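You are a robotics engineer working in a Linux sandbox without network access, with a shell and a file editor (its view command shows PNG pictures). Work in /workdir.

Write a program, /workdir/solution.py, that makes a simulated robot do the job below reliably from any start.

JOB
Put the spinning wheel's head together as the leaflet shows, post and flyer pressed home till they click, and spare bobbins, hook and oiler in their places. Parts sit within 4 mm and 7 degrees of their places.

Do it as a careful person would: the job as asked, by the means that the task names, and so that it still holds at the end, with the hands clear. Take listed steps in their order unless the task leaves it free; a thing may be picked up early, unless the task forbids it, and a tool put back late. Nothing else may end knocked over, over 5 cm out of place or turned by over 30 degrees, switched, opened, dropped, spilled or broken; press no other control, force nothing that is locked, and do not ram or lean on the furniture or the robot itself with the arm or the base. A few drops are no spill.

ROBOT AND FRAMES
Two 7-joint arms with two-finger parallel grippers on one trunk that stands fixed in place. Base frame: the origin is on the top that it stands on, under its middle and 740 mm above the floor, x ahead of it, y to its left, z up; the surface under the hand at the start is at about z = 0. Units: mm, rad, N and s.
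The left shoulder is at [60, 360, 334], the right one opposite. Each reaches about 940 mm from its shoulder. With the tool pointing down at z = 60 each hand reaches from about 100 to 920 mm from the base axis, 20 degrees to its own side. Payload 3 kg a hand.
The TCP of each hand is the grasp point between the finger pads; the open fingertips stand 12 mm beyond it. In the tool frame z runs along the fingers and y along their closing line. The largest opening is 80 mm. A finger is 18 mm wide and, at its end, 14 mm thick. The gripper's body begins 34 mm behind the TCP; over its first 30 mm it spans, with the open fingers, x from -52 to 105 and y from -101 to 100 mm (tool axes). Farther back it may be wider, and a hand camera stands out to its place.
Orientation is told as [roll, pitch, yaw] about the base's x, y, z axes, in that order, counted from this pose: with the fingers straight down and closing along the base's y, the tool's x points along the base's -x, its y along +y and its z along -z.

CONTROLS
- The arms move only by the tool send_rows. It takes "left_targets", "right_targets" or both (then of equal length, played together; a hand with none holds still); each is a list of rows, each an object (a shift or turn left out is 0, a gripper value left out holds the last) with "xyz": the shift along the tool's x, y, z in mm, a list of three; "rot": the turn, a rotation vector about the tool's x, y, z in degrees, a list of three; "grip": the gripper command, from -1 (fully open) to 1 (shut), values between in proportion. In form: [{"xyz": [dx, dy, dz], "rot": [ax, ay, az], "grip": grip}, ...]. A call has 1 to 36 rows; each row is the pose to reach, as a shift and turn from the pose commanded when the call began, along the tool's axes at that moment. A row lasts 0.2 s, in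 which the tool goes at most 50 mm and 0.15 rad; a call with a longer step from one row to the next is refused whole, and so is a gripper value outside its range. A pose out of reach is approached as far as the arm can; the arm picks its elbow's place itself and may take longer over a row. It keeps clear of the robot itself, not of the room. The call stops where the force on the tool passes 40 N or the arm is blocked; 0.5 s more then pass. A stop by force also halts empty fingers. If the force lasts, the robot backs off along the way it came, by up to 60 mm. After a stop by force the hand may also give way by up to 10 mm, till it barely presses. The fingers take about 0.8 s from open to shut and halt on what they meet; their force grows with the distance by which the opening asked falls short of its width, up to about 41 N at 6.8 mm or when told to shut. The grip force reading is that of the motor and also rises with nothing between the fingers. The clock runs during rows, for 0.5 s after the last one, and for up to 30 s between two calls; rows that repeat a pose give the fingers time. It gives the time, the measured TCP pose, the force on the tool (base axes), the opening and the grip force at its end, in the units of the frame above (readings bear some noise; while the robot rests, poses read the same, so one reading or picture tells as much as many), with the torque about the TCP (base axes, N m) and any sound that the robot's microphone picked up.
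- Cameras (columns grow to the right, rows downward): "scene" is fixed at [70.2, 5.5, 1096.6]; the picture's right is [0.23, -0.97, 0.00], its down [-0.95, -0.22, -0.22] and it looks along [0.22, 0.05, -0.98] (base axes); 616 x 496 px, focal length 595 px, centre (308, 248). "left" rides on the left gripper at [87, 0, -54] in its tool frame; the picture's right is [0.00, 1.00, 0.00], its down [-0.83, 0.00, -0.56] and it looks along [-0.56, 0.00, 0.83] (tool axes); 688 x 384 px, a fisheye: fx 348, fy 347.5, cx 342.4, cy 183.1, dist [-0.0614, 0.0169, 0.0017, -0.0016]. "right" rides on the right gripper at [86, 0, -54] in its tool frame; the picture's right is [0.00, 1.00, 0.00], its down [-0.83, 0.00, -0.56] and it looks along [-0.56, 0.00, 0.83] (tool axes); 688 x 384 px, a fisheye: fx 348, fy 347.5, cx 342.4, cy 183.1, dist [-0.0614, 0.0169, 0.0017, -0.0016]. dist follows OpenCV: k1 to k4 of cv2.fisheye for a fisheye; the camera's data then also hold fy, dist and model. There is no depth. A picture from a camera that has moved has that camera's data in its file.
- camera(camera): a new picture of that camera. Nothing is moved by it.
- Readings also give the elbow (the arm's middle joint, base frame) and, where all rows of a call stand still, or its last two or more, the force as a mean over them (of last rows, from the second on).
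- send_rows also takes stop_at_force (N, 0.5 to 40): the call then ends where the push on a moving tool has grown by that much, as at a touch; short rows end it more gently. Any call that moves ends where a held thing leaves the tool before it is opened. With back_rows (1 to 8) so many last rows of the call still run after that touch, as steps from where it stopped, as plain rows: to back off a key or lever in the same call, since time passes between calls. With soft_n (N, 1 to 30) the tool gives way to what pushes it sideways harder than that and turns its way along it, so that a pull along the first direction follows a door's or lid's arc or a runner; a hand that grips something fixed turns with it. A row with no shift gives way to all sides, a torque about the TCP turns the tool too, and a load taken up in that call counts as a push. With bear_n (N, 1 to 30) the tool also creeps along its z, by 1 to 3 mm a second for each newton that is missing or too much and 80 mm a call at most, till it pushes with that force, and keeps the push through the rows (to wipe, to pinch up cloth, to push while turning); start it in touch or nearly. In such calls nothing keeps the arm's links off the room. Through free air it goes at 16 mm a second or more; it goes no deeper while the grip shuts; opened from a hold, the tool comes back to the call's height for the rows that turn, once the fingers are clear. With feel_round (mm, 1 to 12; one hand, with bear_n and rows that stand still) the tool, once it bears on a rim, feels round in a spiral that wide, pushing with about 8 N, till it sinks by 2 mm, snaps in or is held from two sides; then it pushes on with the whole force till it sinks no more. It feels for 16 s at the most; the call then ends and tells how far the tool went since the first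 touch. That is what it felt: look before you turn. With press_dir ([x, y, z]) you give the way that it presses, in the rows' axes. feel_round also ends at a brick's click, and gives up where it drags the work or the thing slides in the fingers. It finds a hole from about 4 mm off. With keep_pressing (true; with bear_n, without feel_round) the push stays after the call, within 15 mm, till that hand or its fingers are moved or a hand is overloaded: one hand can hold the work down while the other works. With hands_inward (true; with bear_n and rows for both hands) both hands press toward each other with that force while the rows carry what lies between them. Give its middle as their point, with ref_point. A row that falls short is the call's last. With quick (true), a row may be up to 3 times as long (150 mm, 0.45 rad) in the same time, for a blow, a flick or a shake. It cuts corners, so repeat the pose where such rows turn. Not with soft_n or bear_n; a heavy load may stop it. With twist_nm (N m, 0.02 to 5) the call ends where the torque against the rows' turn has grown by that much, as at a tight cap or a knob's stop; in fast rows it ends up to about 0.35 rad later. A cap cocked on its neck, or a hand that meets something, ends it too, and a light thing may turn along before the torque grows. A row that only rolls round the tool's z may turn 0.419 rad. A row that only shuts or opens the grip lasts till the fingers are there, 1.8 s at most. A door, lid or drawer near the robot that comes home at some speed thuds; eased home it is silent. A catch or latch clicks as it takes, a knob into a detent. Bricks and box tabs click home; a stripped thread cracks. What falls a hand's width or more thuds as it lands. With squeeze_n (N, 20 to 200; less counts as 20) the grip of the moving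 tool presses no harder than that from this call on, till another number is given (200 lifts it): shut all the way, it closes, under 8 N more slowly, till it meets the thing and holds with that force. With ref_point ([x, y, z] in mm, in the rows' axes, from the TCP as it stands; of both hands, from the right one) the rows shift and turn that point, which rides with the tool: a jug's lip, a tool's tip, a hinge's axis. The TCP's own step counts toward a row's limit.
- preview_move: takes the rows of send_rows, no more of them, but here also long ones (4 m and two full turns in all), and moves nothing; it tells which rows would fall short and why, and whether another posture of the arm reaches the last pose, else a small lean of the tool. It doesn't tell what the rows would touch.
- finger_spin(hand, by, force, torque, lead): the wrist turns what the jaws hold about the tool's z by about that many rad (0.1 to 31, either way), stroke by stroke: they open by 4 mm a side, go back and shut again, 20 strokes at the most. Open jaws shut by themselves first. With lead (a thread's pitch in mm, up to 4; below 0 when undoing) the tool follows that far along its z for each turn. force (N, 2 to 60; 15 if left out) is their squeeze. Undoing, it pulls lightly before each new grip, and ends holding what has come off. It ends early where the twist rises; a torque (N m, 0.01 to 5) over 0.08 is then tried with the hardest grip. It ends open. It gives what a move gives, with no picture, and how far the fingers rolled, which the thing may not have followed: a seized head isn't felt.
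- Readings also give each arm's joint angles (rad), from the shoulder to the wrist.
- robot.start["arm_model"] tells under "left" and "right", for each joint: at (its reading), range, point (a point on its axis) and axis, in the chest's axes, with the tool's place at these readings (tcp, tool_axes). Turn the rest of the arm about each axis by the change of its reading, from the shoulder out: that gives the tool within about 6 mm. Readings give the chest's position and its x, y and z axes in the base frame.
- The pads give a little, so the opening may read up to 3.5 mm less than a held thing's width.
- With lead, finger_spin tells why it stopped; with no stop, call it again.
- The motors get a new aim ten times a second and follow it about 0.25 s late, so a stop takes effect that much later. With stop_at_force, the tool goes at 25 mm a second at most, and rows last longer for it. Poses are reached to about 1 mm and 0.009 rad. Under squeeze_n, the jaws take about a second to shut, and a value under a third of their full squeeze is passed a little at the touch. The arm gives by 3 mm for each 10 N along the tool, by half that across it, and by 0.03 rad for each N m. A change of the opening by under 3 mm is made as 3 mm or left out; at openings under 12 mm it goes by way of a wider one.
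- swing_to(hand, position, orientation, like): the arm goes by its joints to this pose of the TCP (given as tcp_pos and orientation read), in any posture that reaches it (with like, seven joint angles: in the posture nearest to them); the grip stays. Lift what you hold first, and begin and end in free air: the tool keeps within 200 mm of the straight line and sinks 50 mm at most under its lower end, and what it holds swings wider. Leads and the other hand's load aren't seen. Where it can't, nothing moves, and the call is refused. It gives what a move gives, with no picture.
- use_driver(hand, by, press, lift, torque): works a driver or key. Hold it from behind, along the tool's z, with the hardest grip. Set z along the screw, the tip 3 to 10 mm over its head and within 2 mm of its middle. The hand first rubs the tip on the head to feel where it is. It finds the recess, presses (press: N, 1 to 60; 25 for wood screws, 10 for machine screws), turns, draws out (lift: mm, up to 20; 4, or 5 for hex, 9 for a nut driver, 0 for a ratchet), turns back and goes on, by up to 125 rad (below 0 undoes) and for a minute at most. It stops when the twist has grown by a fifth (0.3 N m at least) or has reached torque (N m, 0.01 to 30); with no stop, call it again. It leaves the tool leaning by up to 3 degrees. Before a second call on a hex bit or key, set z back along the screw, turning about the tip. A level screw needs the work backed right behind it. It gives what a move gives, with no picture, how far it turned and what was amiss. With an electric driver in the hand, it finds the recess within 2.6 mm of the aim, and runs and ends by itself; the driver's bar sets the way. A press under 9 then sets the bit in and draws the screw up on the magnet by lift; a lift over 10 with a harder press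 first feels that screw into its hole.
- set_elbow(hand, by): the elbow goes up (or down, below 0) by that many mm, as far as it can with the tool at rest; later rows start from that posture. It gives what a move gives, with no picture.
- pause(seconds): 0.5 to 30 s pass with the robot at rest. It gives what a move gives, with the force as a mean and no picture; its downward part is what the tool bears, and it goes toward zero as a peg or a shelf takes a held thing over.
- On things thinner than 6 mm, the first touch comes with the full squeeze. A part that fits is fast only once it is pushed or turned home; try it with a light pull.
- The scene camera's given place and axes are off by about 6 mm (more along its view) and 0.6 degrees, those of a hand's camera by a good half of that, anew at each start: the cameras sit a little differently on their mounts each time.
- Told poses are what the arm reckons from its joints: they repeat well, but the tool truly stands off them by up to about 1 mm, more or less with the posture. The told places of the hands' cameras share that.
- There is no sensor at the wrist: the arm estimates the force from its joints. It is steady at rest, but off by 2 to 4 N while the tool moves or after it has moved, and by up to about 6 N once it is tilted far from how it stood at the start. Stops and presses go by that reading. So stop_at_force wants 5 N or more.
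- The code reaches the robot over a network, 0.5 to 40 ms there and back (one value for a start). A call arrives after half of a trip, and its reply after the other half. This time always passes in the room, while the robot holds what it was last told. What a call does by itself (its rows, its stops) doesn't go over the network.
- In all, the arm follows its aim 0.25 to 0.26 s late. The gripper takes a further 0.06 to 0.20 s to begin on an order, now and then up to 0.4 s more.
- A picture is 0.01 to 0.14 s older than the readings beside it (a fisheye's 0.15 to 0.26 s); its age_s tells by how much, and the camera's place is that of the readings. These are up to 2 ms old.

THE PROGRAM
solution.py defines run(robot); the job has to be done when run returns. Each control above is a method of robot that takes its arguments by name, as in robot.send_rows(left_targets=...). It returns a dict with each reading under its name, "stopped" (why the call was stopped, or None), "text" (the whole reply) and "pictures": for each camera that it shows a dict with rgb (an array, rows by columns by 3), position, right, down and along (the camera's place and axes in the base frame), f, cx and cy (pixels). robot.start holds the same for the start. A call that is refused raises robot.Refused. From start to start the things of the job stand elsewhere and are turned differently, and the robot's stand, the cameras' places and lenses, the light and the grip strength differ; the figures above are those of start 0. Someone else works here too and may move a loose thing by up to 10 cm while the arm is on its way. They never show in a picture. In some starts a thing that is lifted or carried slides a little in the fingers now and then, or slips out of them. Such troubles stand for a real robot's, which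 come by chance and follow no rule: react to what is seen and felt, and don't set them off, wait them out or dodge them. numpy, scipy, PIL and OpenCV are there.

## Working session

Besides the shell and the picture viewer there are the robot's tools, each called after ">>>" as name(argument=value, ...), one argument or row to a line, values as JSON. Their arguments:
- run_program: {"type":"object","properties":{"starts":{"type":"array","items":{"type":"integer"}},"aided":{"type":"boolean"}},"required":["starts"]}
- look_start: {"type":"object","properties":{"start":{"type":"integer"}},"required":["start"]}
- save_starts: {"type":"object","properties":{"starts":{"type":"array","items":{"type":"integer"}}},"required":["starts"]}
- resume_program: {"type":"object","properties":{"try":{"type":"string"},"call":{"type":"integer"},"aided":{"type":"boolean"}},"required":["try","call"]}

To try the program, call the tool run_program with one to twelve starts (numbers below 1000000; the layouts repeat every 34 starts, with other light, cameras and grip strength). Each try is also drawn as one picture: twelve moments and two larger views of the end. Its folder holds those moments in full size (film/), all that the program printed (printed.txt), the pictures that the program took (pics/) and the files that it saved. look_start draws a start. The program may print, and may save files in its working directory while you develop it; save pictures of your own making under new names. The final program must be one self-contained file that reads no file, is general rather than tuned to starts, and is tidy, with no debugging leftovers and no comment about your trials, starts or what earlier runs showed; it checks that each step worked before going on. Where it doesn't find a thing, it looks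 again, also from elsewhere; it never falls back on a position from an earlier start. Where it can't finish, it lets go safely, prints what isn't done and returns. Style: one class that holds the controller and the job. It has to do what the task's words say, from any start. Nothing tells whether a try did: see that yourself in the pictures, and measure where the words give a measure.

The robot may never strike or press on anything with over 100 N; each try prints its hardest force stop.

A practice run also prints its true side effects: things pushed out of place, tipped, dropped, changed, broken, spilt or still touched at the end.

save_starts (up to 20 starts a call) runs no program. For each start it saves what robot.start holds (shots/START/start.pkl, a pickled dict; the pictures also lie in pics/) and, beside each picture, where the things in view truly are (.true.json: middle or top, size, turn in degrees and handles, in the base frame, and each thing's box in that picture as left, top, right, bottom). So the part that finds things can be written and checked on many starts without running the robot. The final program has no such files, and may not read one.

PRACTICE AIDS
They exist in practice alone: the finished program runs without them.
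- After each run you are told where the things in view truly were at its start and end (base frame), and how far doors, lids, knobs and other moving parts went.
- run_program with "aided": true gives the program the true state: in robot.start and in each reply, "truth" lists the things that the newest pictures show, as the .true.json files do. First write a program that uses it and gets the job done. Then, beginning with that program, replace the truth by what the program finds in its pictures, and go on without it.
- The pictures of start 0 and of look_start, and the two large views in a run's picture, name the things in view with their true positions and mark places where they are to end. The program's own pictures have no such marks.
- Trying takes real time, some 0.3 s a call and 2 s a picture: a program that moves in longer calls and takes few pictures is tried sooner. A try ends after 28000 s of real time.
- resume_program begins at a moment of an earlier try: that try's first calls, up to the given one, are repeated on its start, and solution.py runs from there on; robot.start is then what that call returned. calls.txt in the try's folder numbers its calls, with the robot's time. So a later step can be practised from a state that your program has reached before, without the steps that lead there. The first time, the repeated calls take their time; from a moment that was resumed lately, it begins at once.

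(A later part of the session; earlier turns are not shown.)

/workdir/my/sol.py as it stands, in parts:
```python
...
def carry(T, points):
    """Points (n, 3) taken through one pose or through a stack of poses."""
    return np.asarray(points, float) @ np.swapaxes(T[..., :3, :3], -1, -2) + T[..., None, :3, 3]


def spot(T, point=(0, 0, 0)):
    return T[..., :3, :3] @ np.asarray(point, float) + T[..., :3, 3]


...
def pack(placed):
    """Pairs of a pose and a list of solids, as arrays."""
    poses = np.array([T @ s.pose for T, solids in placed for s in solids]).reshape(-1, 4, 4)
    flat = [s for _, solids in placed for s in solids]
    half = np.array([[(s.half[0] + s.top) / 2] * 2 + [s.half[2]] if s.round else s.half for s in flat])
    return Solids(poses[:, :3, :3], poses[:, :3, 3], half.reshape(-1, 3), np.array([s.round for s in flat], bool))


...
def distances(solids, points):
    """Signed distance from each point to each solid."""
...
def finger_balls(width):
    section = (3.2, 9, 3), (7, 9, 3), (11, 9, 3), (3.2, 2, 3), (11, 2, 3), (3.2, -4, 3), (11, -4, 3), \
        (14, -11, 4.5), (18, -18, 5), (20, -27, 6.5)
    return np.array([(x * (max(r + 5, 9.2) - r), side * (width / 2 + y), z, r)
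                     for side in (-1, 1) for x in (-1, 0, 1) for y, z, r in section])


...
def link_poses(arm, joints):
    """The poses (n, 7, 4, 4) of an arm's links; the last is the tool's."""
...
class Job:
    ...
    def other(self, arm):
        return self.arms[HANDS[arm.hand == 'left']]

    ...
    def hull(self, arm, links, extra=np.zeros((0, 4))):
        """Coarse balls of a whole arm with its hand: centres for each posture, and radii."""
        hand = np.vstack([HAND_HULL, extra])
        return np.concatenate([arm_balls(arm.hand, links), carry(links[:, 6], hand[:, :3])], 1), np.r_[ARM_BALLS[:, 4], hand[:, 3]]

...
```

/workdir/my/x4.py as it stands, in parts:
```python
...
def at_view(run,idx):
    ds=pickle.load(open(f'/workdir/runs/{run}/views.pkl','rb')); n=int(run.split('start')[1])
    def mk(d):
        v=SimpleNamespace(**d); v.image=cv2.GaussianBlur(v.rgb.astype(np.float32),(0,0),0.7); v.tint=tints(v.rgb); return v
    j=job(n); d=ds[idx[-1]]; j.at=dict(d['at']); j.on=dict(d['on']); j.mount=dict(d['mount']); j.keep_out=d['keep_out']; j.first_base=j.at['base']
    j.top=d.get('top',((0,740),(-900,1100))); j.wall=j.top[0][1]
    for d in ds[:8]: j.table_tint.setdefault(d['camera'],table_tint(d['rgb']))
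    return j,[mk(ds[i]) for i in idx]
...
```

```bash
cd /workdir/my; export OMP_NUM_THREADS=1 OPENBLAS_NUM_THREADS=1; grep -E "^ +78[0-9]|^ +79[0-9]" ../runs/033_start149/log.txt | cut -c1-420; sed -n 326,337p ../runs/033_start149/calls.txt; cat > x5.py <<'EOF'
from x4 import *
def near(j,hand,q,qo,extra=()):
    arm=j.arms[hand]; L=link_poses(arm,np.array(q)); c,r=j.hull(arm,L); c=c[0]
    hb=np.vstack([HAND_BALLS,finger_balls(40)]); H=carry(L[0,6],hb[:,:3])
    print('tool',spot(L[0,6]).round(),'z',L[0,6,:3,2].round(2),'x',L[0,6,:3,0].round(2),'wrist',spot(L[0,5]).round(),'elbow',spot(L[0,3]).round())
    groups={'stand%d'%i:[(np.eye(4),[s])] for i,s in enumerate(STAND)}; groups.update({'keep%d'%i:[(np.eye(4),[s])] for i,s in enumerate(j.keep_out)})
    groups.update({n:[(T,MODELS[n].solids)] for n,T in j.at.items()}); groups['wall']=[(np.eye(4),[box((j.wall,1000),(-3000,3000),(0,2000),'w')])]
    n=len(ARM_BALLS)
    for k,g in groups.items():
        d=distances(pack(g),c[:n]).min(1)-r[:n]; d[:9]=999; dh=(distances(pack(g),H).min(1)-hb[:,3]).min()
        if min(d.min(),dh)<70: print('  ',k,'arm %.0f ball %d'%(d.min(),d.argmin()),ARM_BALLS[d.argmin()],'hand %.0f'%dh)
    o=j.other(arm); co,ro=j.hull(o,link_poses(o,np.array(qo))); D=np.linalg.norm(c[:,None]-co[0],axis=-1)-r[:,None]-ro
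    print('   other %.0f'%D.min(),np.unravel_index(D.argmin(),D.shape))
    D=np.linalg.norm(c[:,None]-c,axis=-1)-r[:,None]-r; link=np.r_[ARM_LINK,np.full(len(r)-n,7)]
    for a,b in ((0,5),(1,5),(2,5),(3,6),(4,7),(1,7),(2,7),(3,7),(1,6),(2,6),(4,6),(0,6),(0,7)):
        print('   self',a,b,'%.0f'%D[link==a][:,link==b].min(),end='')
    print()
if __name__=='__main__':
    j,vs=at_view('033_start149',[45]); print(j.wall)
    R=[0.414, 0.26, 0.803, 2.398, -0.113, 0.923, -0.452]
    for q in ([-0.394, -0.012, -1.251, 2.655, 1.401, 0.553, 0.752],[-0.26, -0.552, -1.101, 2.717, 0.272, 1.117, 0.223]): near(j,'left',q,R)
    j,vs=at_view('033_start149',[83])
    a,b=np.array([0.297, -0.641, 0.115, 1.438, -0.311, 1.278, -1.827]),np.array([0.343, -1.34, -0.297, 1.359, -0.236, 1.282, -1.392])
    for s in (0,.5,1): near(j,'left',a+s*(b-a),[1.018, 0.649, 0.394, 1.925, -0.407, 2.093, -0.798])
EOF
python3 x5.py
```

```text
  786 #330 v83   REFUSED left [0.297, -0.641, 0.115, 1.438, -0.311, 1.278, -1.827] [0.343, -1.34, -0.297, 1.359, -0.236, 1.282, -1.392] [1.018, 0.649, 0.394, 1.925, -0.407, 2.093, -0.798] [46. 46. 47. 47. 47. 48. 48.] [40. 40. 40. 40. 40. 40. 40.]
  794 #334 v83      ! stopped (left hand): the force on the tool passed its limit at 40 N (the readings are from after the stop); the commanded pose is now the measured one  F (0.7 -1.4 2.2) (-1.1 1.7 0.7)
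  795 #335 v83   >>> Setback with the empty bobbin: the left arm was stopped on its way.
  795 #335 v83   TAKE empty bobbin right hold 2 False (0.0 0.0 -8.0) (-1.0 0.0 -0.3) 20.6 0.0
326 803.5 s swing_to
327 806.4 s swing_to
328 808.5 s swing_to
329 810.9 s swing_to
330 813.1 s swing_to
331 815.3 s swing_to
332 817.3 s swing_to
333 818.4 s swing_to
334 818.4 s camera
335 821.3 s send_rows
336 822.6 s send_rows
337 824.0 s send_rows
690.0
tool [ 63. 796. 152.] z [ 0.5   0.36 -0.79] x [0.7  0.37 0.61] wrist [ 35. 694. 350.] elbow [ 50. 441. 650.]
   other 130 (np.int64(5), np.int64(27))
   self 0 5 162   self 1 5 241   self 2 5 274   self 3 6 259   self 4 7 66   self 1 7 298   self 2 7 387   self 3 7 317   self 1 6 281   self 2 6 356   self 4 6 8   self 0 6 197   self 0 7 220
tool [239. 625. 232.] z [ 0.5  -0.54 -0.68] x [-0.15 -0.82  0.55] wrist [105. 663. 409.] elbow [-88. 397. 623.]
   other 134 (np.int64(5), np.int64(27))
   self 0 5 148   self 1 5 228   self 2 5 265   self 3 6 269   self 4 7 66   self 1 7 195   self 2 7 306   self 3 7 276   self 1 6 260   self 2 6 350   self 4 6 8   self 0 6 178   self 0 7 135
tool [355. 251. 948.] z [ 0.9  -0.02 -0.43] x [0.25 0.83 0.49] wrist [133. 283. 962.] elbow [-61. 387. 636.]
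   other 46 (np.int64(5), np.int64(23))
   self 0 5 534   self 1 5 421   self 2 5 286   self 3 6 248   self 4 7 56   self 1 7 458   self 2 7 355   self 3 7 258   self 1 6 473   self 2 6 356   self 4 6 8   self 0 6 563   self 0 7 534
tool [ 153.  437. 1022.] z [ 0.99 -0.02 -0.12] x [0.02 1.   0.07] wrist [-63. 444. 960.] elbow [-146.  436.  576.]
   other 47 (np.int64(5), np.int64(23))
   self 0 5 531   self 1 5 424   self 2 5 286   self 3 6 246   self 4 7 50   self 1 7 458   self 2 7 350   self 3 7 255   self 1 6 472   self 2 6 352   self 4 6 8   self 0 6 556   self 0 7 527
tool [-56. 634. 974.] z [0.98 0.02 0.18] x [ 0.06  0.9  -0.43] wrist [-243.  605.  853.] elbow [-204.  480.  483.]
   other 48 (np.int64(5), np.int64(23))
   self 0 5 528   self 1 5 427   self 2 5 286   self 3 6 247   self 4 7 46   self 1 7 461   self 2 7 349   self 3 7 256   self 1 6 476   self 2 6 352   self 4 6 8   self 0 6 554   self 0 7 525
```

```bash
cd /workdir/my; cat sv.py hv.py; python3 sv.py 033_start149 32,33,36,37 2
```

```text
"""sv.py run idx,idx [cols] : views with model overlays as believed at the time"""
from vt import *
run=sys.argv[1]; vs=load(run); idx=[int(i) for i in sys.argv[2].split(',')] if len(sys.argv)>2 else range(len(vs))
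j=job(int(run.split('start')[1])); ims=[]
print([(i,v.camera[0],v.tag,round(v.clock)) for i,v in enumerate(vs)] if len(vs)<30 else len(vs))
for i in [i for i in idx if i<len(vs)]:
    v=vs[i]; j.at=dict(v.at); j.mount=v.mount
    im=np.clip(v.rgb*1.35,0,255).astype(np.uint8).copy()
    if len(sys.argv)<5:
        P=dict(j.at); P.update({l:v.tools[h]@g for h,(w,l,g) in v.holds.items() if l})
        for n,T in P.items():
            if 'board' in n or n=='leaflet': continue
            l=j.traced(v,j.eye(v),MODELS[n],T,pack(j.bodies(v,[n])),4)
            for p in l.pixels.round().astype(int): im[p[1],p[0]]=(0,255,255)
    im=np.ascontiguousarray(im[::-1,::-1] if v.lens is not None else im); cv2.putText(im,'%d %s'%(i,v.camera),(5,15),0,.5,(255,255,255),1); ims.append(im)
tile(ims,int(sys.argv[3]) if len(sys.argv)>3 else 2,'v.png')
"""hv.py run:idx,... : crops round the held part with outline by the grip noted in the next view (or same)"""
from vt import *
ims=[]
for a in sys.argv[1].split(','):
    run,i=a.split(':'); i=int(i); vs=load(run); v=vs[i]; j=job(int(run.split('start')[1])); j.at=dict(v.at); j.mount=v.mount
    for h,(w,l,g) in v.holds.items():
        if l:
            T=v.tools[h]@g; L=j.traced(v,j.eye(v),MODELS[l],T,pack(j.bodies(v,[l])),4); s=4
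            im=cv2.resize(np.clip(v.rgb*1.4,0,255).astype(np.uint8),None,fx=s,fy=s,interpolation=cv2.INTER_CUBIC)
            for p in ((L.pixels+.5)*s).astype(int): im[p[1]-1:p[1]+1,p[0]-1:p[0]+1]=(0,255,0)
            lo=np.maximum(L.pixels.min(0)-25,0)*s; hi=(L.pixels.max(0)+25)*s
            ims.append(np.ascontiguousarray(im[int(lo[1]):int(hi[1]),int(lo[0]):int(hi[0])][::-1,::-1]))
tile(ims,len(ims),'v.png')
125
```

View /workdir/my/v.png

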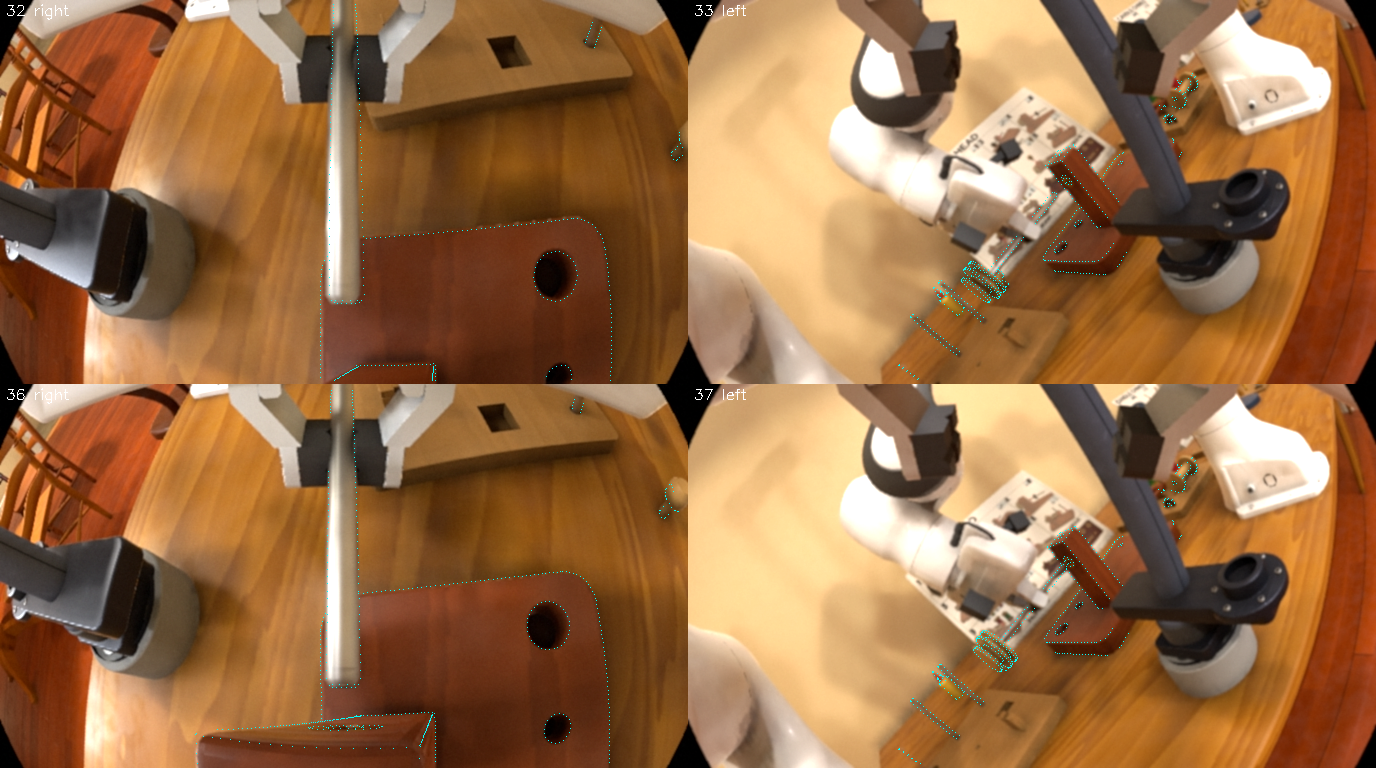

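View /workdir/runs/033_start149/film.png

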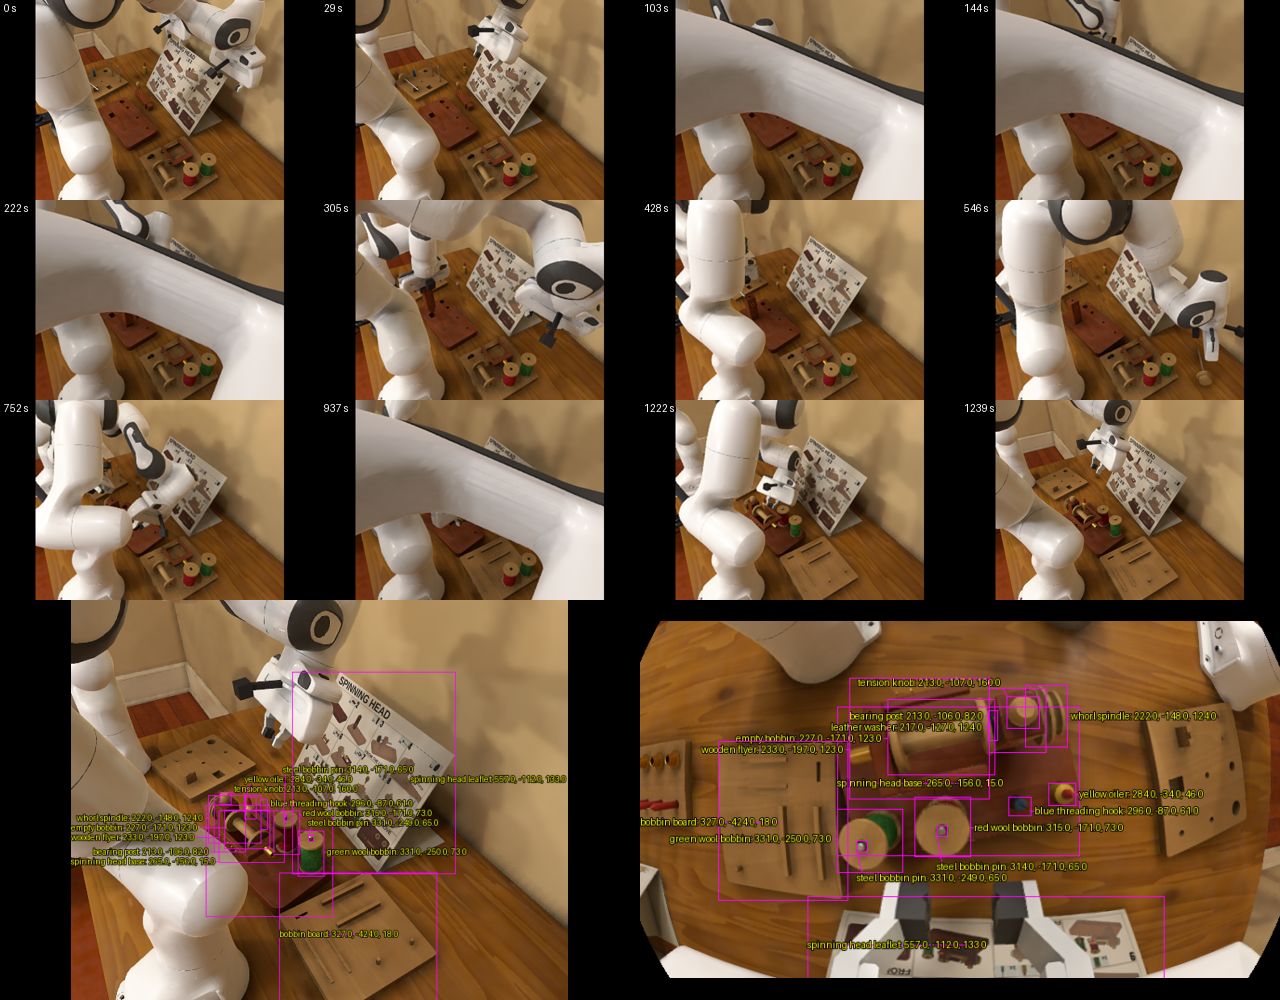

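```bash
cd /workdir/my; ls; wc -l src/*; cat build.sh; cat ed.py; cat devsol.py
```

```text
__pycache__
build.sh
c1.py
c2.py
c3.py
c4.py
c5.py
c6.py
c7.py
c8.py
c9.py
cal0.npy
cal0.py
cal10.pkl
d1.py
d2.py
dev.py
devjob.py
devsol.py
diag.py
dims.py
dry.py
dry1.txt
e1.py
e2.py
e3.py
ed.py
exp1.py
exp_gap.py
exp_gap2.py
f1.py
f2.py
f3.py
f4.py
f5.py
fake.py
final.py
ft.py
g1.py
g10.py
g2.py
g3.py
g4.py
g5.py
g6.py
g7.py
g8.py
g8_28.pkl
g9.py
h1.py
h2.py
h3.py
h4.py
hv.py
kin.py
leaf.png
lib.py
log.py
lv.sh
m0.png
m1.png
m2.png
m3.png
m4.png
m5.png
m6.py
meas.py
mont.py
o1.txt
o2.txt
o_emptybobbin.png
o_flyer.png
o_greenbobbin.png
o_hook.png
o_innerpin.png
o_knob.png
o_oiler.png
o_post.png
o_redbobbin.png
o_spindle.png
o_washer.png
rails.py
rect.py
show.py
sol.py
src
src_022
src_032
st.py
stats.py
sv.py
t.py
t1.py
t10.py
t11.py
t12.py
t13.py
t14.py
t15.py
t16.py
t17.py
t18.py
t2.py
t3.py
t4.py
t5.py
t6.py
t7.py
t8.py
t9.py
tab.py
tab2.py
top.py
v.png
v1.png
vt.py
w0.pkl
w1.py
w2.py
x1.py
x2.py
x3.py
x4.py
x5.py
   197 src/1_geom.py
   221 src/2_models.py
   237 src/3_vision.py
   188 src/4_arm.py
   324 src/5_job.py
   131 src/6_see.py
   273 src/6_tfind.py
   153 src/7_handle.py
   498 src/8_do.py
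  2222 total
#!/bin/bash
cd /workdir/my; python3 - <<'Q'
import glob
s='\n\n'.join(open(f).read().rstrip('\n')+'\n' for f in sorted(glob.glob('src/*.py')))
open('sol.py','w').write(s)
open('final.py','w').write(''.join(l for l in s.splitlines(True) if '#DBG' not in l))
Q
import re
def sub(f,a,b):
    f='/workdir/my/src/'+f; s=open(f).read(); assert s.count(a)==1,(f,a,s.count(a)); open(f,'w').write(s.replace(a,b))
def method(f,name,new):
    """replace a method (up to the next def/section at the same indent)"""
    f='/workdir/my/src/'+f; s=open(f).read(); m=re.search(r'^( *)def %s\('%name,s,re.M); assert m,name
    ind=m.group(1); n=re.compile(r'^(?:%s(?:def |# ---)|[^ \n])'%ind,re.M).search(s,s.index('\n',m.end())+1)
    end=n.start() if n else len(s); old=s[m.start():end]; tail=old[len(old.rstrip('\n')):]
    open(f,'w').write(s[:m.start()]+(new.strip('\n')+tail if new.strip() else '')+s[end:])
import sys; sys.path.insert(0,'/workdir/my')
from log import *
def run(robot):
    Log(robot).work()
```

```bash
cd /workdir/my; cat src/1_geom.py src/2_models.py
```

```text
"""Assemble the spinning wheel's head as its leaflet shows.

Every thing is known by a small solid model. The models are matched to the
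pictures to find the things, and they serve to keep the arms clear of them.
Lengths are in mm; a pose is a 4 x 4 matrix; a part's own z runs along its axis.
"""
from collections import namedtuple
from contextlib import suppress
from copy import copy
from functools import partial
from heapq import merge
from itertools import islice, product
from types import SimpleNamespace

import cv2
import numpy as np
from scipy import ndimage
from scipy.spatial.transform import Rotation
from scipy.stats import theilslopes

X, Y, Z = np.eye(3)


# ---------------------------------------------------------------- poses

def shift(x=0.0, y=0.0, z=0.0):
    T = np.eye(4)
    T[:3, 3] = x, y, z
    return T


def turn(axis, degrees):
    T = np.eye(4)
    T[:3, :3] = Rotation.from_rotvec(np.radians(degrees) * np.asarray(axis, float)).as_matrix()
    return T


def twist(v):
    """The pose of a shift (three values) and a rotation vector (three more)."""
    T = shift(*v[:3])
    T[:3, :3] = Rotation.from_rotvec(v[3:6]).as_matrix()
    return T


def untwist(T):
    return np.r_[T[:3, 3], Rotation.from_matrix(T[:3, :3]).as_rotvec()]


def inverse(T):
    out = np.zeros_like(T)
    out[..., :3, :3] = np.swapaxes(T[..., :3, :3], -1, -2)
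    out[..., :3, 3] = -np.einsum('...ji,...j->...i', T[..., :3, :3], T[..., :3, 3])
    out[..., 3, 3] = 1
    return out


def carry(T, points):
    """Points (n, 3) taken through one pose or through a stack of poses."""
    return np.asarray(points, float) @ np.swapaxes(T[..., :3, :3], -1, -2) + T[..., None, :3, 3]


def spot(T, point=(0, 0, 0)):
    return T[..., :3, :3] @ np.asarray(point, float) + T[..., :3, 3]


def unit(v):
    return v / np.maximum(np.linalg.norm(v, axis=-1, keepdims=True), 1e-9)


def frame(origin, z, x_hint):
    z = unit(np.asarray(z, float))
    y = unit(np.cross(z, x_hint))
    T = shift(*origin)
    T[:3, :3] = np.c_[np.cross(y, z), y, z]
    return T


def levelled(T):
    """The nearest pose that stands flat on the table."""
    return frame(spot(T) * (1, 1, 0), Z, T[:3, 0])


def between(A, B, share):
    return A @ twist(share * untwist(inverse(A) @ B))


def angle(a, b):
    return np.degrees(np.arccos(np.clip(np.sum(unit(a) * unit(b), -1), -1, 1)))


# ---------------------------------------------------------------- solids

Solid = namedtuple('Solid', 'pose half round top fillet corner stuff')
Rim = namedtuple('Rim', 'pose half round')
Solids = namedtuple('Solids', 'axes centre half round')


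def box(x, y, z, stuff, fillet=0.0, corner=0.0, at=np.eye(4)):
    span = np.array([x, y, z], float)
    return Solid(at @ shift(*span.mean(1)), np.ptp(span, axis=1) / 2, False, 0.0, fillet, corner, stuff)


def rod(z0, z1, radius, stuff, top=None, fillet=0.0, at=np.eye(4)):
    """A cylinder along z, or a cone if the radius at its top is given."""
    half = np.array([radius, radius, (z1 - z0) / 2], float)
    return Solid(at @ shift(z=(z0 + z1) / 2), half, True, radius if top is None else top, fillet, 0.0, stuff)


def hole(at, width, length=None):
    """The rim of a round or oblong hole that opens toward the z of its pose."""
    return Rim(at, np.array([length or width, width]) / 2, length is None)


def pack(placed):
    """Pairs of a pose and a list of solids, as arrays."""
    poses = np.array([T @ s.pose for T, solids in placed for s in solids]).reshape(-1, 4, 4)
    flat = [s for _, solids in placed for s in solids]
    half = np.array([[(s.half[0] + s.top) / 2] * 2 + [s.half[2]] if s.round else s.half for s in flat])
    return Solids(poses[:, :3, :3], poses[:, :3, 3], half.reshape(-1, 3), np.array([s.round for s in flat], bool))


def pick_out(solids, keep):
    return Solids(*(a[keep] for a in solids))


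def local(solids, points):
    """Points (n, 3) in the axes of each solid: three arrays (n, m)."""
    origin = np.einsum('mji,mj->im', solids.axes, solids.centre)
    return [(points @ solids.axes[:, :, i].T - origin[i]).astype(np.float32) for i in range(3)]


def distances(solids, points):
    """Signed distance from each point to each solid."""
    x, y, z = local(solids, points)
    hx, hy, hz = solids.half.T.astype(np.float32)
    a = np.where(solids.round, np.hypot(x, y), np.abs(x)) - hx
    b = np.where(solids.round, np.float32(-1e4), np.abs(y) - hy)
    c = np.abs(z) - hz
    outside = np.sqrt(np.maximum(a, 0) ** 2 + np.maximum(b, 0) ** 2 + np.maximum(c, 0) ** 2)
    return outside + np.minimum(np.maximum(np.maximum(a, b), c), 0)


def clearance(solids, centres, radii, enough=40.0):
    """Least gap between each set of balls (k, n, 3) and the solids, at most `enough`."""
    gaps = np.full(len(centres), float(enough))
    for i in range(0, len(centres), 16):
        points = centres[i:i + 16].reshape(-1, 3)
        reach = np.tile(radii, len(points) // len(radii))
        middle = (points.min(0) + points.max(0)) / 2
        span = (np.linalg.norm(points - middle, axis=1) + reach).max()
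        near = pick_out(solids, distances(solids, middle[None])[0] < span + enough)
        if len(near.centre):
            gap = (distances(near, points).min(1) - reach).reshape(-1, len(radii)).min(1)
            gaps[i:i + 16] = np.minimum(gap, enough)
    return gaps


def hidden(solids, eye, points, slack=0.7):
    """Whether a solid lies on the line from each point to the eye."""
    if not len(points) or not len(solids.centre):
        return np.zeros(len(points), bool)
    start = local(solids, points + slack * unit(eye - points))
    step = [e - s for e, s in zip(local(solids, eye[None]), start)]
    half = np.maximum(solids.half.T - 0.15, 0.05).astype(np.float32)
    with np.errstate(divide='ignore', invalid='ignore'):
        ends = [((-h - s) / d, (h - s) / d) for h, s, d in zip(half, start, step)]
        enter, leave = [np.minimum(*e) for e in ends], [np.maximum(*e) for e in ends]
        a = step[0] ** 2 + step[1] ** 2
        b = start[0] * step[0] + start[1] * step[1]
        root = np.sqrt(b * b - a * (start[0] ** 2 + start[1] ** 2 - half[0] ** 2))
        first = np.where(solids.round, (-b - root) / a, np.maximum(enter[0], enter[1]))
        last = np.where(solids.round, (-b + root) / a, np.minimum(leave[0], leave[1]))
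        return (np.maximum(np.maximum(first, enter[2]), 0) < np.minimum(np.minimum(last, leave[2]), 1)).any(1)


def fill(solids, size=6.0):
    """Balls (x, y, z, radius) that cover the outside of some solids."""
    balls = []
    for s in solids:
        r = min(size, s.half[:2].min())
        inner = np.maximum(s.half - r, 0)
        axes = [np.linspace(-h, h, int(np.ceil(h / max(r, 3) * 1.2)) + 1) for h in inner]
        if s.round:
            ring = np.linspace(0, 2 * np.pi, max(int(inner[0] / r * 4), 1), endpoint=False)
            points = np.array([(inner[0] * np.cos(a), inner[0] * np.sin(a), z) for a in ring for z in axes[2]])
        else:
            points = np.stack(np.meshgrid(*axes), -1).reshape(-1, 3)
            points = points[(np.abs(points) >= inner - 1e-6).any(1)]
        balls.append(np.c_[carry(s.pose, points), np.full(len(points), r)])
    return np.vstack(balls)


def lowest(solids):
    """The height of the lowest point of some solids."""
    up = np.abs(solids.axes[:, 2])
    of_rods = up[:, 2] * solids.half[:, 2] + np.hypot(up[:, 0], up[:, 1]) * solids.half[:, 0]
    return (solids.centre[:, 2] - np.where(solids.round, of_rods, np.sum(up * solids.half, 1))).min()
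# ---------------------------------------------------------------- the things

Model = namedtuple('Model', 'solids rims')
ALONG_X = turn(Y, 90)
FLIP = turn(X, 180)
BASE_TOP, BOARD_TOP = 30.0, 20.0
MORTISE, OILER_HOLE, HOOK_HOLE = (-60, -40), (-115, 45), (-60, 45)
PIN_HOLES = (25, 45), (105, 45)
POST_TOP, BORE, TENON = 128.0, 96.0, 23.0
SHAFT, WHORL = 146.0, 24.0


def bobbin(stuff, radius):
    return Model([rod(-42.5, -35.3, 25.7, 'beech', fillet=2), rod(-35.3, 35.3, radius, stuff),
                  rod(35.3, 42.5, 25.7, 'beech', fillet=2)],
                 [hole(shift(z=42.5), 9.6), hole(FLIP @ shift(z=42.5), 9.6)])


def slab(length, width, height, stuff, fillet=0.0, corner=0.0, at=np.eye(4)):
    return box((-length / 2, length / 2), (-width / 2, width / 2), (0, height), stuff, fillet, corner, at)


PIN = Model([rod(-59, 58.5, 4, 'steel', fillet=0.5)], [])
MODELS = {
    'base': Model([slab(290, 160, BASE_TOP, 'mahogany', 4, 20)],
                  [hole(shift(*MORTISE, BASE_TOP), 24.3, 30.4), hole(shift(*OILER_HOLE, BASE_TOP), 25.8),
                   hole(shift(*HOOK_HOLE, BASE_TOP), 15.8)] + [hole(shift(*p, BASE_TOP), 9.4) for p in PIN_HOLES]),
    'spindle board': Model([slab(220, 215, BOARD_TOP, 'beech', 1.7, 8), box((45, 57), (-82.5, -52.5), (20, 49), 'beech')],
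                           [hole(shift(-75, 77.5, BOARD_TOP), 26.2), hole(shift(0, 2.5, BOARD_TOP), 9.6),
                            hole(shift(75, 2.5, BOARD_TOP), 24.4, 30.6)]),
    'bobbin board': Model([slab(220, 215, BOARD_TOP, 'beech', 1.7, 8)]
                          + [box((x, x + 6), (-22, 78), (20, 32), 'beech') for x in (-88, -30)], []),
    'post': Model([box((-18, 18), (-20, 20), (0, POST_TOP), 'mahogany', 4),
                   box((-15, 15), (-12, 12), (-TENON, 0), 'mahogany', 1)],
                  [hole(turn(Z, a) @ shift(18, 0, BORE) @ ALONG_X, d) for a in (0, 180) for d in (8.6, 17.3)]
                  + [hole(shift(z=POST_TOP), 9)]),
    'spindle': Model([rod(-24, -20.8, 21, 'beech'), rod(-20.8, -12.3, 15.2, 'beech'), rod(-12.3, -9.8, 26.8, 'beech'),
                      rod(-9.8, -3, 19, 'beech'), rod(-3, 0, 27, 'beech'), rod(0, SHAFT, 4, 'steel', fillet=1.5)], []),
    'washer': Model([rod(-2.5, 2.5, 14, 'black', fillet=0.5)], [hole(shift(z=2.5), 10), hole(FLIP @ shift(z=2.5), 10)]),
    'empty bobbin': bobbin('beech', 10.3),
    'red bobbin': bobbin('red', 21.4),
    'green bobbin': bobbin('green', 21.4),
    'flyer': Model([box((-8.5, 8.5), (-43.5, 43.5), (0, 20), 'mahogany', 2), rod(20, 40, 8, 'brass'),
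                    box((-5, 5), (-43.5, -33), (-80, 0), 'mahogany', 2), box((-5, 5), (33, 43.5), (-80, 0), 'mahogany', 2)],
                   [hole(FLIP, 9.5)]),
    'knob': Model([rod(-18, 0, 3.8, 'beech'), rod(0, 5, 6.7, 'beech', top=11), rod(5, 16.6, 11, 'beech'),
                   rod(16.6, 22, 11, 'beech', top=7)], []),
    'inner pin': PIN,
    'outer pin': PIN,
    'hook': Model([rod(0, 54, 7, 'blue', fillet=1), rod(54, 108, 0.8, 'steel')], []),
    'oiler': Model([rod(0, 50, 12, 'yellow', fillet=1), rod(50, 56, 12, 'yellow', top=6), rod(56, 63, 6, 'red'),
                    rod(63, 80, 6, 'red', top=1.6)], []),
}

TOPS = {'base': BASE_TOP, 'spindle board': BOARD_TOP, 'bobbin board': BOARD_TOP}

# The seats that the boards have for their parts.
SEATS = {
    'spindle board': {'spindle': shift(-60.3, -67.5, 47) @ ALONG_X, 'hook': shift(-75, 2.5, 6),
                      'inner pin': shift(0, 77.5, 65), 'outer pin': shift(75, 77.5, 65)},
    'bobbin board': {'washer': shift(-85, -66.7, 25) @ ALONG_X, 'empty bobbin': shift(12.5, -65.5, 45.7) @ ALONG_X,
                     'flyer': shift(-16.8, 27.3, 38) @ ALONG_X,
                     'red bobbin': shift(70, 2.6, 62.5), 'green bobbin': shift(70, 77.6, 62.5)},
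}

# How a thing may rest on a flat top: the tilt of its axis, and its roll about that axis.
UPRIGHT_OR_LYING = (0, 0), (90, 0)
RESTS = {'post': ((0, 0), (180, 0), (90, 0), (90, 90)), 'spindle': ((0, 0), (99, 0)), 'flyer': ((88, 0),),
         'knob': ((0, 0), (180, 0), (90, 0)), 'inner pin': ((90, 0),), 'outer pin': ((90, 0),),
         **dict.fromkeys(('washer', 'empty bobbin', 'red bobbin', 'green bobbin', 'hook', 'oiler'), UPRIGHT_OR_LYING),
         **dict.fromkeys(TOPS, ((0, 0),))}

# The tilts at which a part is set down, so that it neither rolls nor topples.
STEADY = {'post': (0, 90), 'knob': (0,), 'oiler': (0,), 'hook': (0, 90), 'spindle': (0,), 'washer': (0,),
          **dict.fromkeys(('empty bobbin', 'red bobbin', 'green bobbin'), (0,))}

# Spots on the base and on a board where a part can be set down.
CLEARINGS = {'base': [(x, y, BASE_TOP) for x in (-15, 40, 95) for y in (-45, 0)],
             'spindle board': [(x, y, BOARD_TOP) for x in (-37, 37) for y in (-15, 35)]}

# Where the parts belong on the base.
POST = shift(*MORTISE, BASE_TOP)
AXLE = POST @ shift(-18, 0, BORE) @ ALONG_X
PLACES = {'post': POST, 'spindle': AXLE, 'washer': AXLE @ shift(z=38.5), 'empty bobbin': AXLE @ shift(z=83.5),
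          'flyer': AXLE @ shift(z=130), 'knob': POST @ shift(z=POST_TOP),
          'inner pin': shift(*PIN_HOLES[0], 65), 'outer pin': shift(*PIN_HOLES[1], 65),
          'red bobbin': shift(*PIN_HOLES[0], 72.5), 'green bobbin': shift(*PIN_HOLES[1], 72.5),
          'oiler': shift(*OILER_HOLE, 6), 'hook': shift(*HOOK_HOLE, 6)}


def short_of(name, mm):
    """The shift that takes a part back along its way in."""
    return shift(z=-mm if name == 'spindle' else mm)


def mouth(name):
    """Where on the base a part's way in begins."""
    return spot(PLACES[name] @ short_of(name, PARTS[name].entry), PARTS[name].tip * Z)


def combined(placed):
    """One model of several, each at its pose."""
    return Model(*([piece._replace(pose=T @ piece.pose) for T, model in placed for piece in model[kind]] for kind in (0, 1)))


def easel(front, width):
    """A leaflet on its stand, from the pose of the middle of its front edge, with x pointing back."""
    sides = -width / 2, width / 2
    return [box((0, 30), sides, (0, 300), 'paper', at=front @ turn(Y, 26.8)), box((40, 200), sides, (0, 70), 'paper', at=front),
            box((100, 170), sides, (0, 190), 'paper', at=front)]


def middle_of(model):
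    solids = pack([(np.eye(4), model.solids)])
    return np.average(solids.centre, 0, solids.half.prod(1))


def resting(model, tilt, roll):
    T = turn(Y, tilt) @ turn(Z, roll)
    return shift(*-spot(T, middle_of(model))[:2], -lowest(pack([(T, model.solids)]))) @ T


def settled(model, T, tops):
    """The pose into which a part tips when it is let down on the table and on some flat solids."""
    balls, middle = fill(model.solids, 4), middle_of(model)
    tips = np.array([np.eye(4)] + [turn(axis, degrees) for axis in ANY_ROLL[::3, :3, 0] for degrees in (1.5, 5)])
    for _ in range(20):
        poses = shift(*spot(T, middle)) @ tips @ shift(*-spot(T, middle)) @ T
        centres = carry(poses, balls[:, :3])
        x, y, _ = local(tops, centres.reshape(-1, 3))
        above = (np.abs(x) < tops.half[:, 0]) & (np.abs(y) < tops.half[:, 1])
        ground = np.max(above * (tops.centre[:, 2] + tops.half[:, 2]), 1).reshape(len(poses), -1)
        lifts = np.max(ground + balls[:, 3] - centres[..., 2], 1)
        best = np.argmin(lifts - 0.2 * (np.arange(len(tips)) == 0))
        T = shift(z=lifts[best]) @ poses[best]
        if not best:
            break
    return T


# A hold is the tool's pose in a part's frame. With the fingers in the way, the part has to be let go
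# `early` mm before it is home; a hold whose `early` is None serves only to move the part elsewhere.
# In a narrow place the fingers come in a pose that is `askew`, and turn the part as they shut.
Hold = namedtuple('Hold', 'pose width cost early askew', defaults=[None])
# A part looks the same after any of its `turns`; its `tip`, a height on its axis, meets the way in `entry` mm before it is home.
Part = namedtuple('Part', 'holds turns squeeze tip entry')
ANY_ROLL = np.array([turn(Z, roll) for roll in range(0, 360, 15)])
HALF_TURNS = ANY_ROLL[::12]
REVERSIBLE = 'washer', 'empty bobbin', 'red bobbin', 'green bobbin', 'inner pin', 'outer pin'
THREADED = 'washer', 'empty bobbin', 'flyer'
ON_AXLE = 'spindle', *THREADED
GOES_ON = {'spindle': ['post'], 'knob': ['post'], 'red bobbin': ['inner pin'], 'green bobbin': ['outer pin'],
           **dict.fromkeys(THREADED, ['post', 'spindle'])}


def holds(height, width, pitches, cost=0.0, short=0.0, rolls=(0,), early=0.0):
    """Holds across a part: down its axis at pitch 0, else leaning over, with the camera on either side."""
    return [Hold(turn(Z, roll) @ shift(z=height) @ turn(Y, side * pitch + 180) @ shift(z=-short), width, cost, early)
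            for pitch in pitches for side in ((1, -1) if pitch else (1,)) for roll in rolls]


def low_holds(height, width, pitches, cost, early=0.0):
    """Holds across a round part that keep the fingertips just off what it lies on."""
    return [hold for pitch in pitches for hold in holds(
        height, width, [pitch], cost, 12 - (width / 2 - 1 - 7 * np.cos(np.radians(pitch))) / np.sin(np.radians(pitch)), early=early)]


def pinches(height, width, radius, cost=0.0, early=0.0):
    """Holds from the side that close along a part's axis."""
    return [Hold(frame((radius, 0, height), -X, side * Y), width, cost, early) for side in (1, -1)]


def skewed(straight, axis, degrees):
    """Holds for which the fingers come turned either way about an axis of the tool."""
    return [hold._replace(askew=hold.pose @ turn(axis, skew), cost=3, early=None) for hold in straight for skew in (degrees, -degrees)]


def opening(hold):
    return min(hold.width + (14 if hold.askew is None else 25), 80)


def post_holds(roll, width):
    def across(z, pitches):
        return holds(z, width, pitches, abs(z - 60) / 40, 9, [roll], None)

    return (holds(110, width, (0, 15, 30, 45, 60, 75), rolls=[roll]) + holds(85, width, (60, 75, 90), rolls=[roll])
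            + holds(62, width, (60, 75, 90), 0.2, 6, [roll]) + [hold for z in (10, 37, 62, 90, 120) for hold in across(z, (55, 90, 125))]
            + skewed(across(20, (90,)) + across(62, (65, 90)) + across(100, (65, 90)), X, 17)
            + skewed(across(8, (105, 120)) + across(120, (60, 75)), Z, 20))


POST_HANDLES = holds(60, 40, (60, 75, 90)) + holds(110, 40, (0, 30, 45, 60, 75)) + holds(110, 36, (0, 30, 45, 60, 75), rolls=[90])
SHAFT_HANDLES = holds(SHAFT - 2, 8, (45, 60, 75))
PIN_PART = Part(holds(48, 8, (0, 15, 30), 0.2) + holds(15, 8, (45, 60), 0.1) + holds(45, 8, (45, 60, 75, 90), 0.4)
                + low_holds(0, 8, (90,), 0.5, None) + low_holds(20, 8, (90, 75), 0.5) + low_holds(48, 8, (90, 75, 62), 1), ANY_ROLL, 200, -59, 24)
SPARE_BOBBIN = Part(holds(39, 52, (0, 15, 30, 45), short=3) + holds(20, 43, (45, 60, 75, 90), 0.6), ANY_ROLL, 200, -42.5, 94)
PARTS = {
    'post': Part(post_holds(0, 40) + post_holds(90, 36), HALF_TURNS, 200, -TENON, TENON),
    'spindle': Part(holds(-10, 54, (105, 120), short=-2) + holds(45, 8, (60, 75, 90, 105, 120), 0.5, early=64)
                    + holds(75, 8, (75, 90, 105), 0.9, early=94), ANY_ROLL, 200, SHAFT, SHAFT),
    'washer': Part(holds(5, 28, (90,), short=8, early=2.5) + holds(4, 28, (75,), short=10, early=5)
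                   + pinches(0, 5, 18.5, 0.8, 35) + holds(10.5, 28, (0,), 1.5, early=90), ANY_ROLL, 20, -2.5, 110),
    'empty bobbin': Part(holds(0, 20.6, (90,)) + holds(-8, 20.6, (75,), 0.3) + holds(8, 20.6, (105,), 0.3)
                         + holds(39, 52, (30, 45, 60, 75, 90), 0.8) + holds(39, 52, (0,), 1.0, 3, early=None)
                         + pinches(39, 7.2, 25, 1.0) + pinches(-39, 7.2, 25, 1.5, 35), ANY_ROLL, 200, -42.5, 105),
    'flyer': Part(holds(31.5, 16, (90, 75), short=3, rolls=(0, 15, -15)) + holds(33, 16, (100, 108), 0.1, 4, (0, 10, -10))
                  + holds(35, 16, (60, 45), 0.4) + holds(31.5, 16, (90,), 0.5, 5.5) + holds(32.5, 16, (78,), 0.6, 7)
                  + [hold._replace(pose=shift(y=40.2) @ hold.pose) for hold in holds(-25, 14.2, (90,), 1, 7, (0, 180), None)],
                  HALF_TURNS, 200, 0, 16),
    'knob': Part(holds(16, 22, (0, 15)) + holds(17, 22, (30, 45, 60)) + holds(13, 22, (75, 90, 105), 0.3, 4)
                 + pinches(2, 40, 5, 0, None), ANY_ROLL, 20, -18, 18),
    'inner pin': PIN_PART,
    'outer pin': PIN_PART,
    'red bobbin': SPARE_BOBBIN,
    'green bobbin': SPARE_BOBBIN,
    'oiler': Part(holds(50, 24, (0, 15), early=4) + holds(47, 24, (30,), early=4) + holds(43, 24, (45, 60, 75), 0.1, early=4)
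                  + holds(50, 24, (15, 30), 0.8, early=14) + low_holds(43, 24, (45, 60, 75, 90), 0.8, 14),
                  ANY_ROLL, 20, 0, 24),
    'hook': Part(holds(46, 14, (40, 50, 60, 70, 80), early=4) + low_holds(42, 14, (45, 60, 75, 90), 0.8, 14)
                 + holds(85, 1.6, (0, 15, 30), 3.0), ANY_ROLL, 200, 0, 24),
}
```

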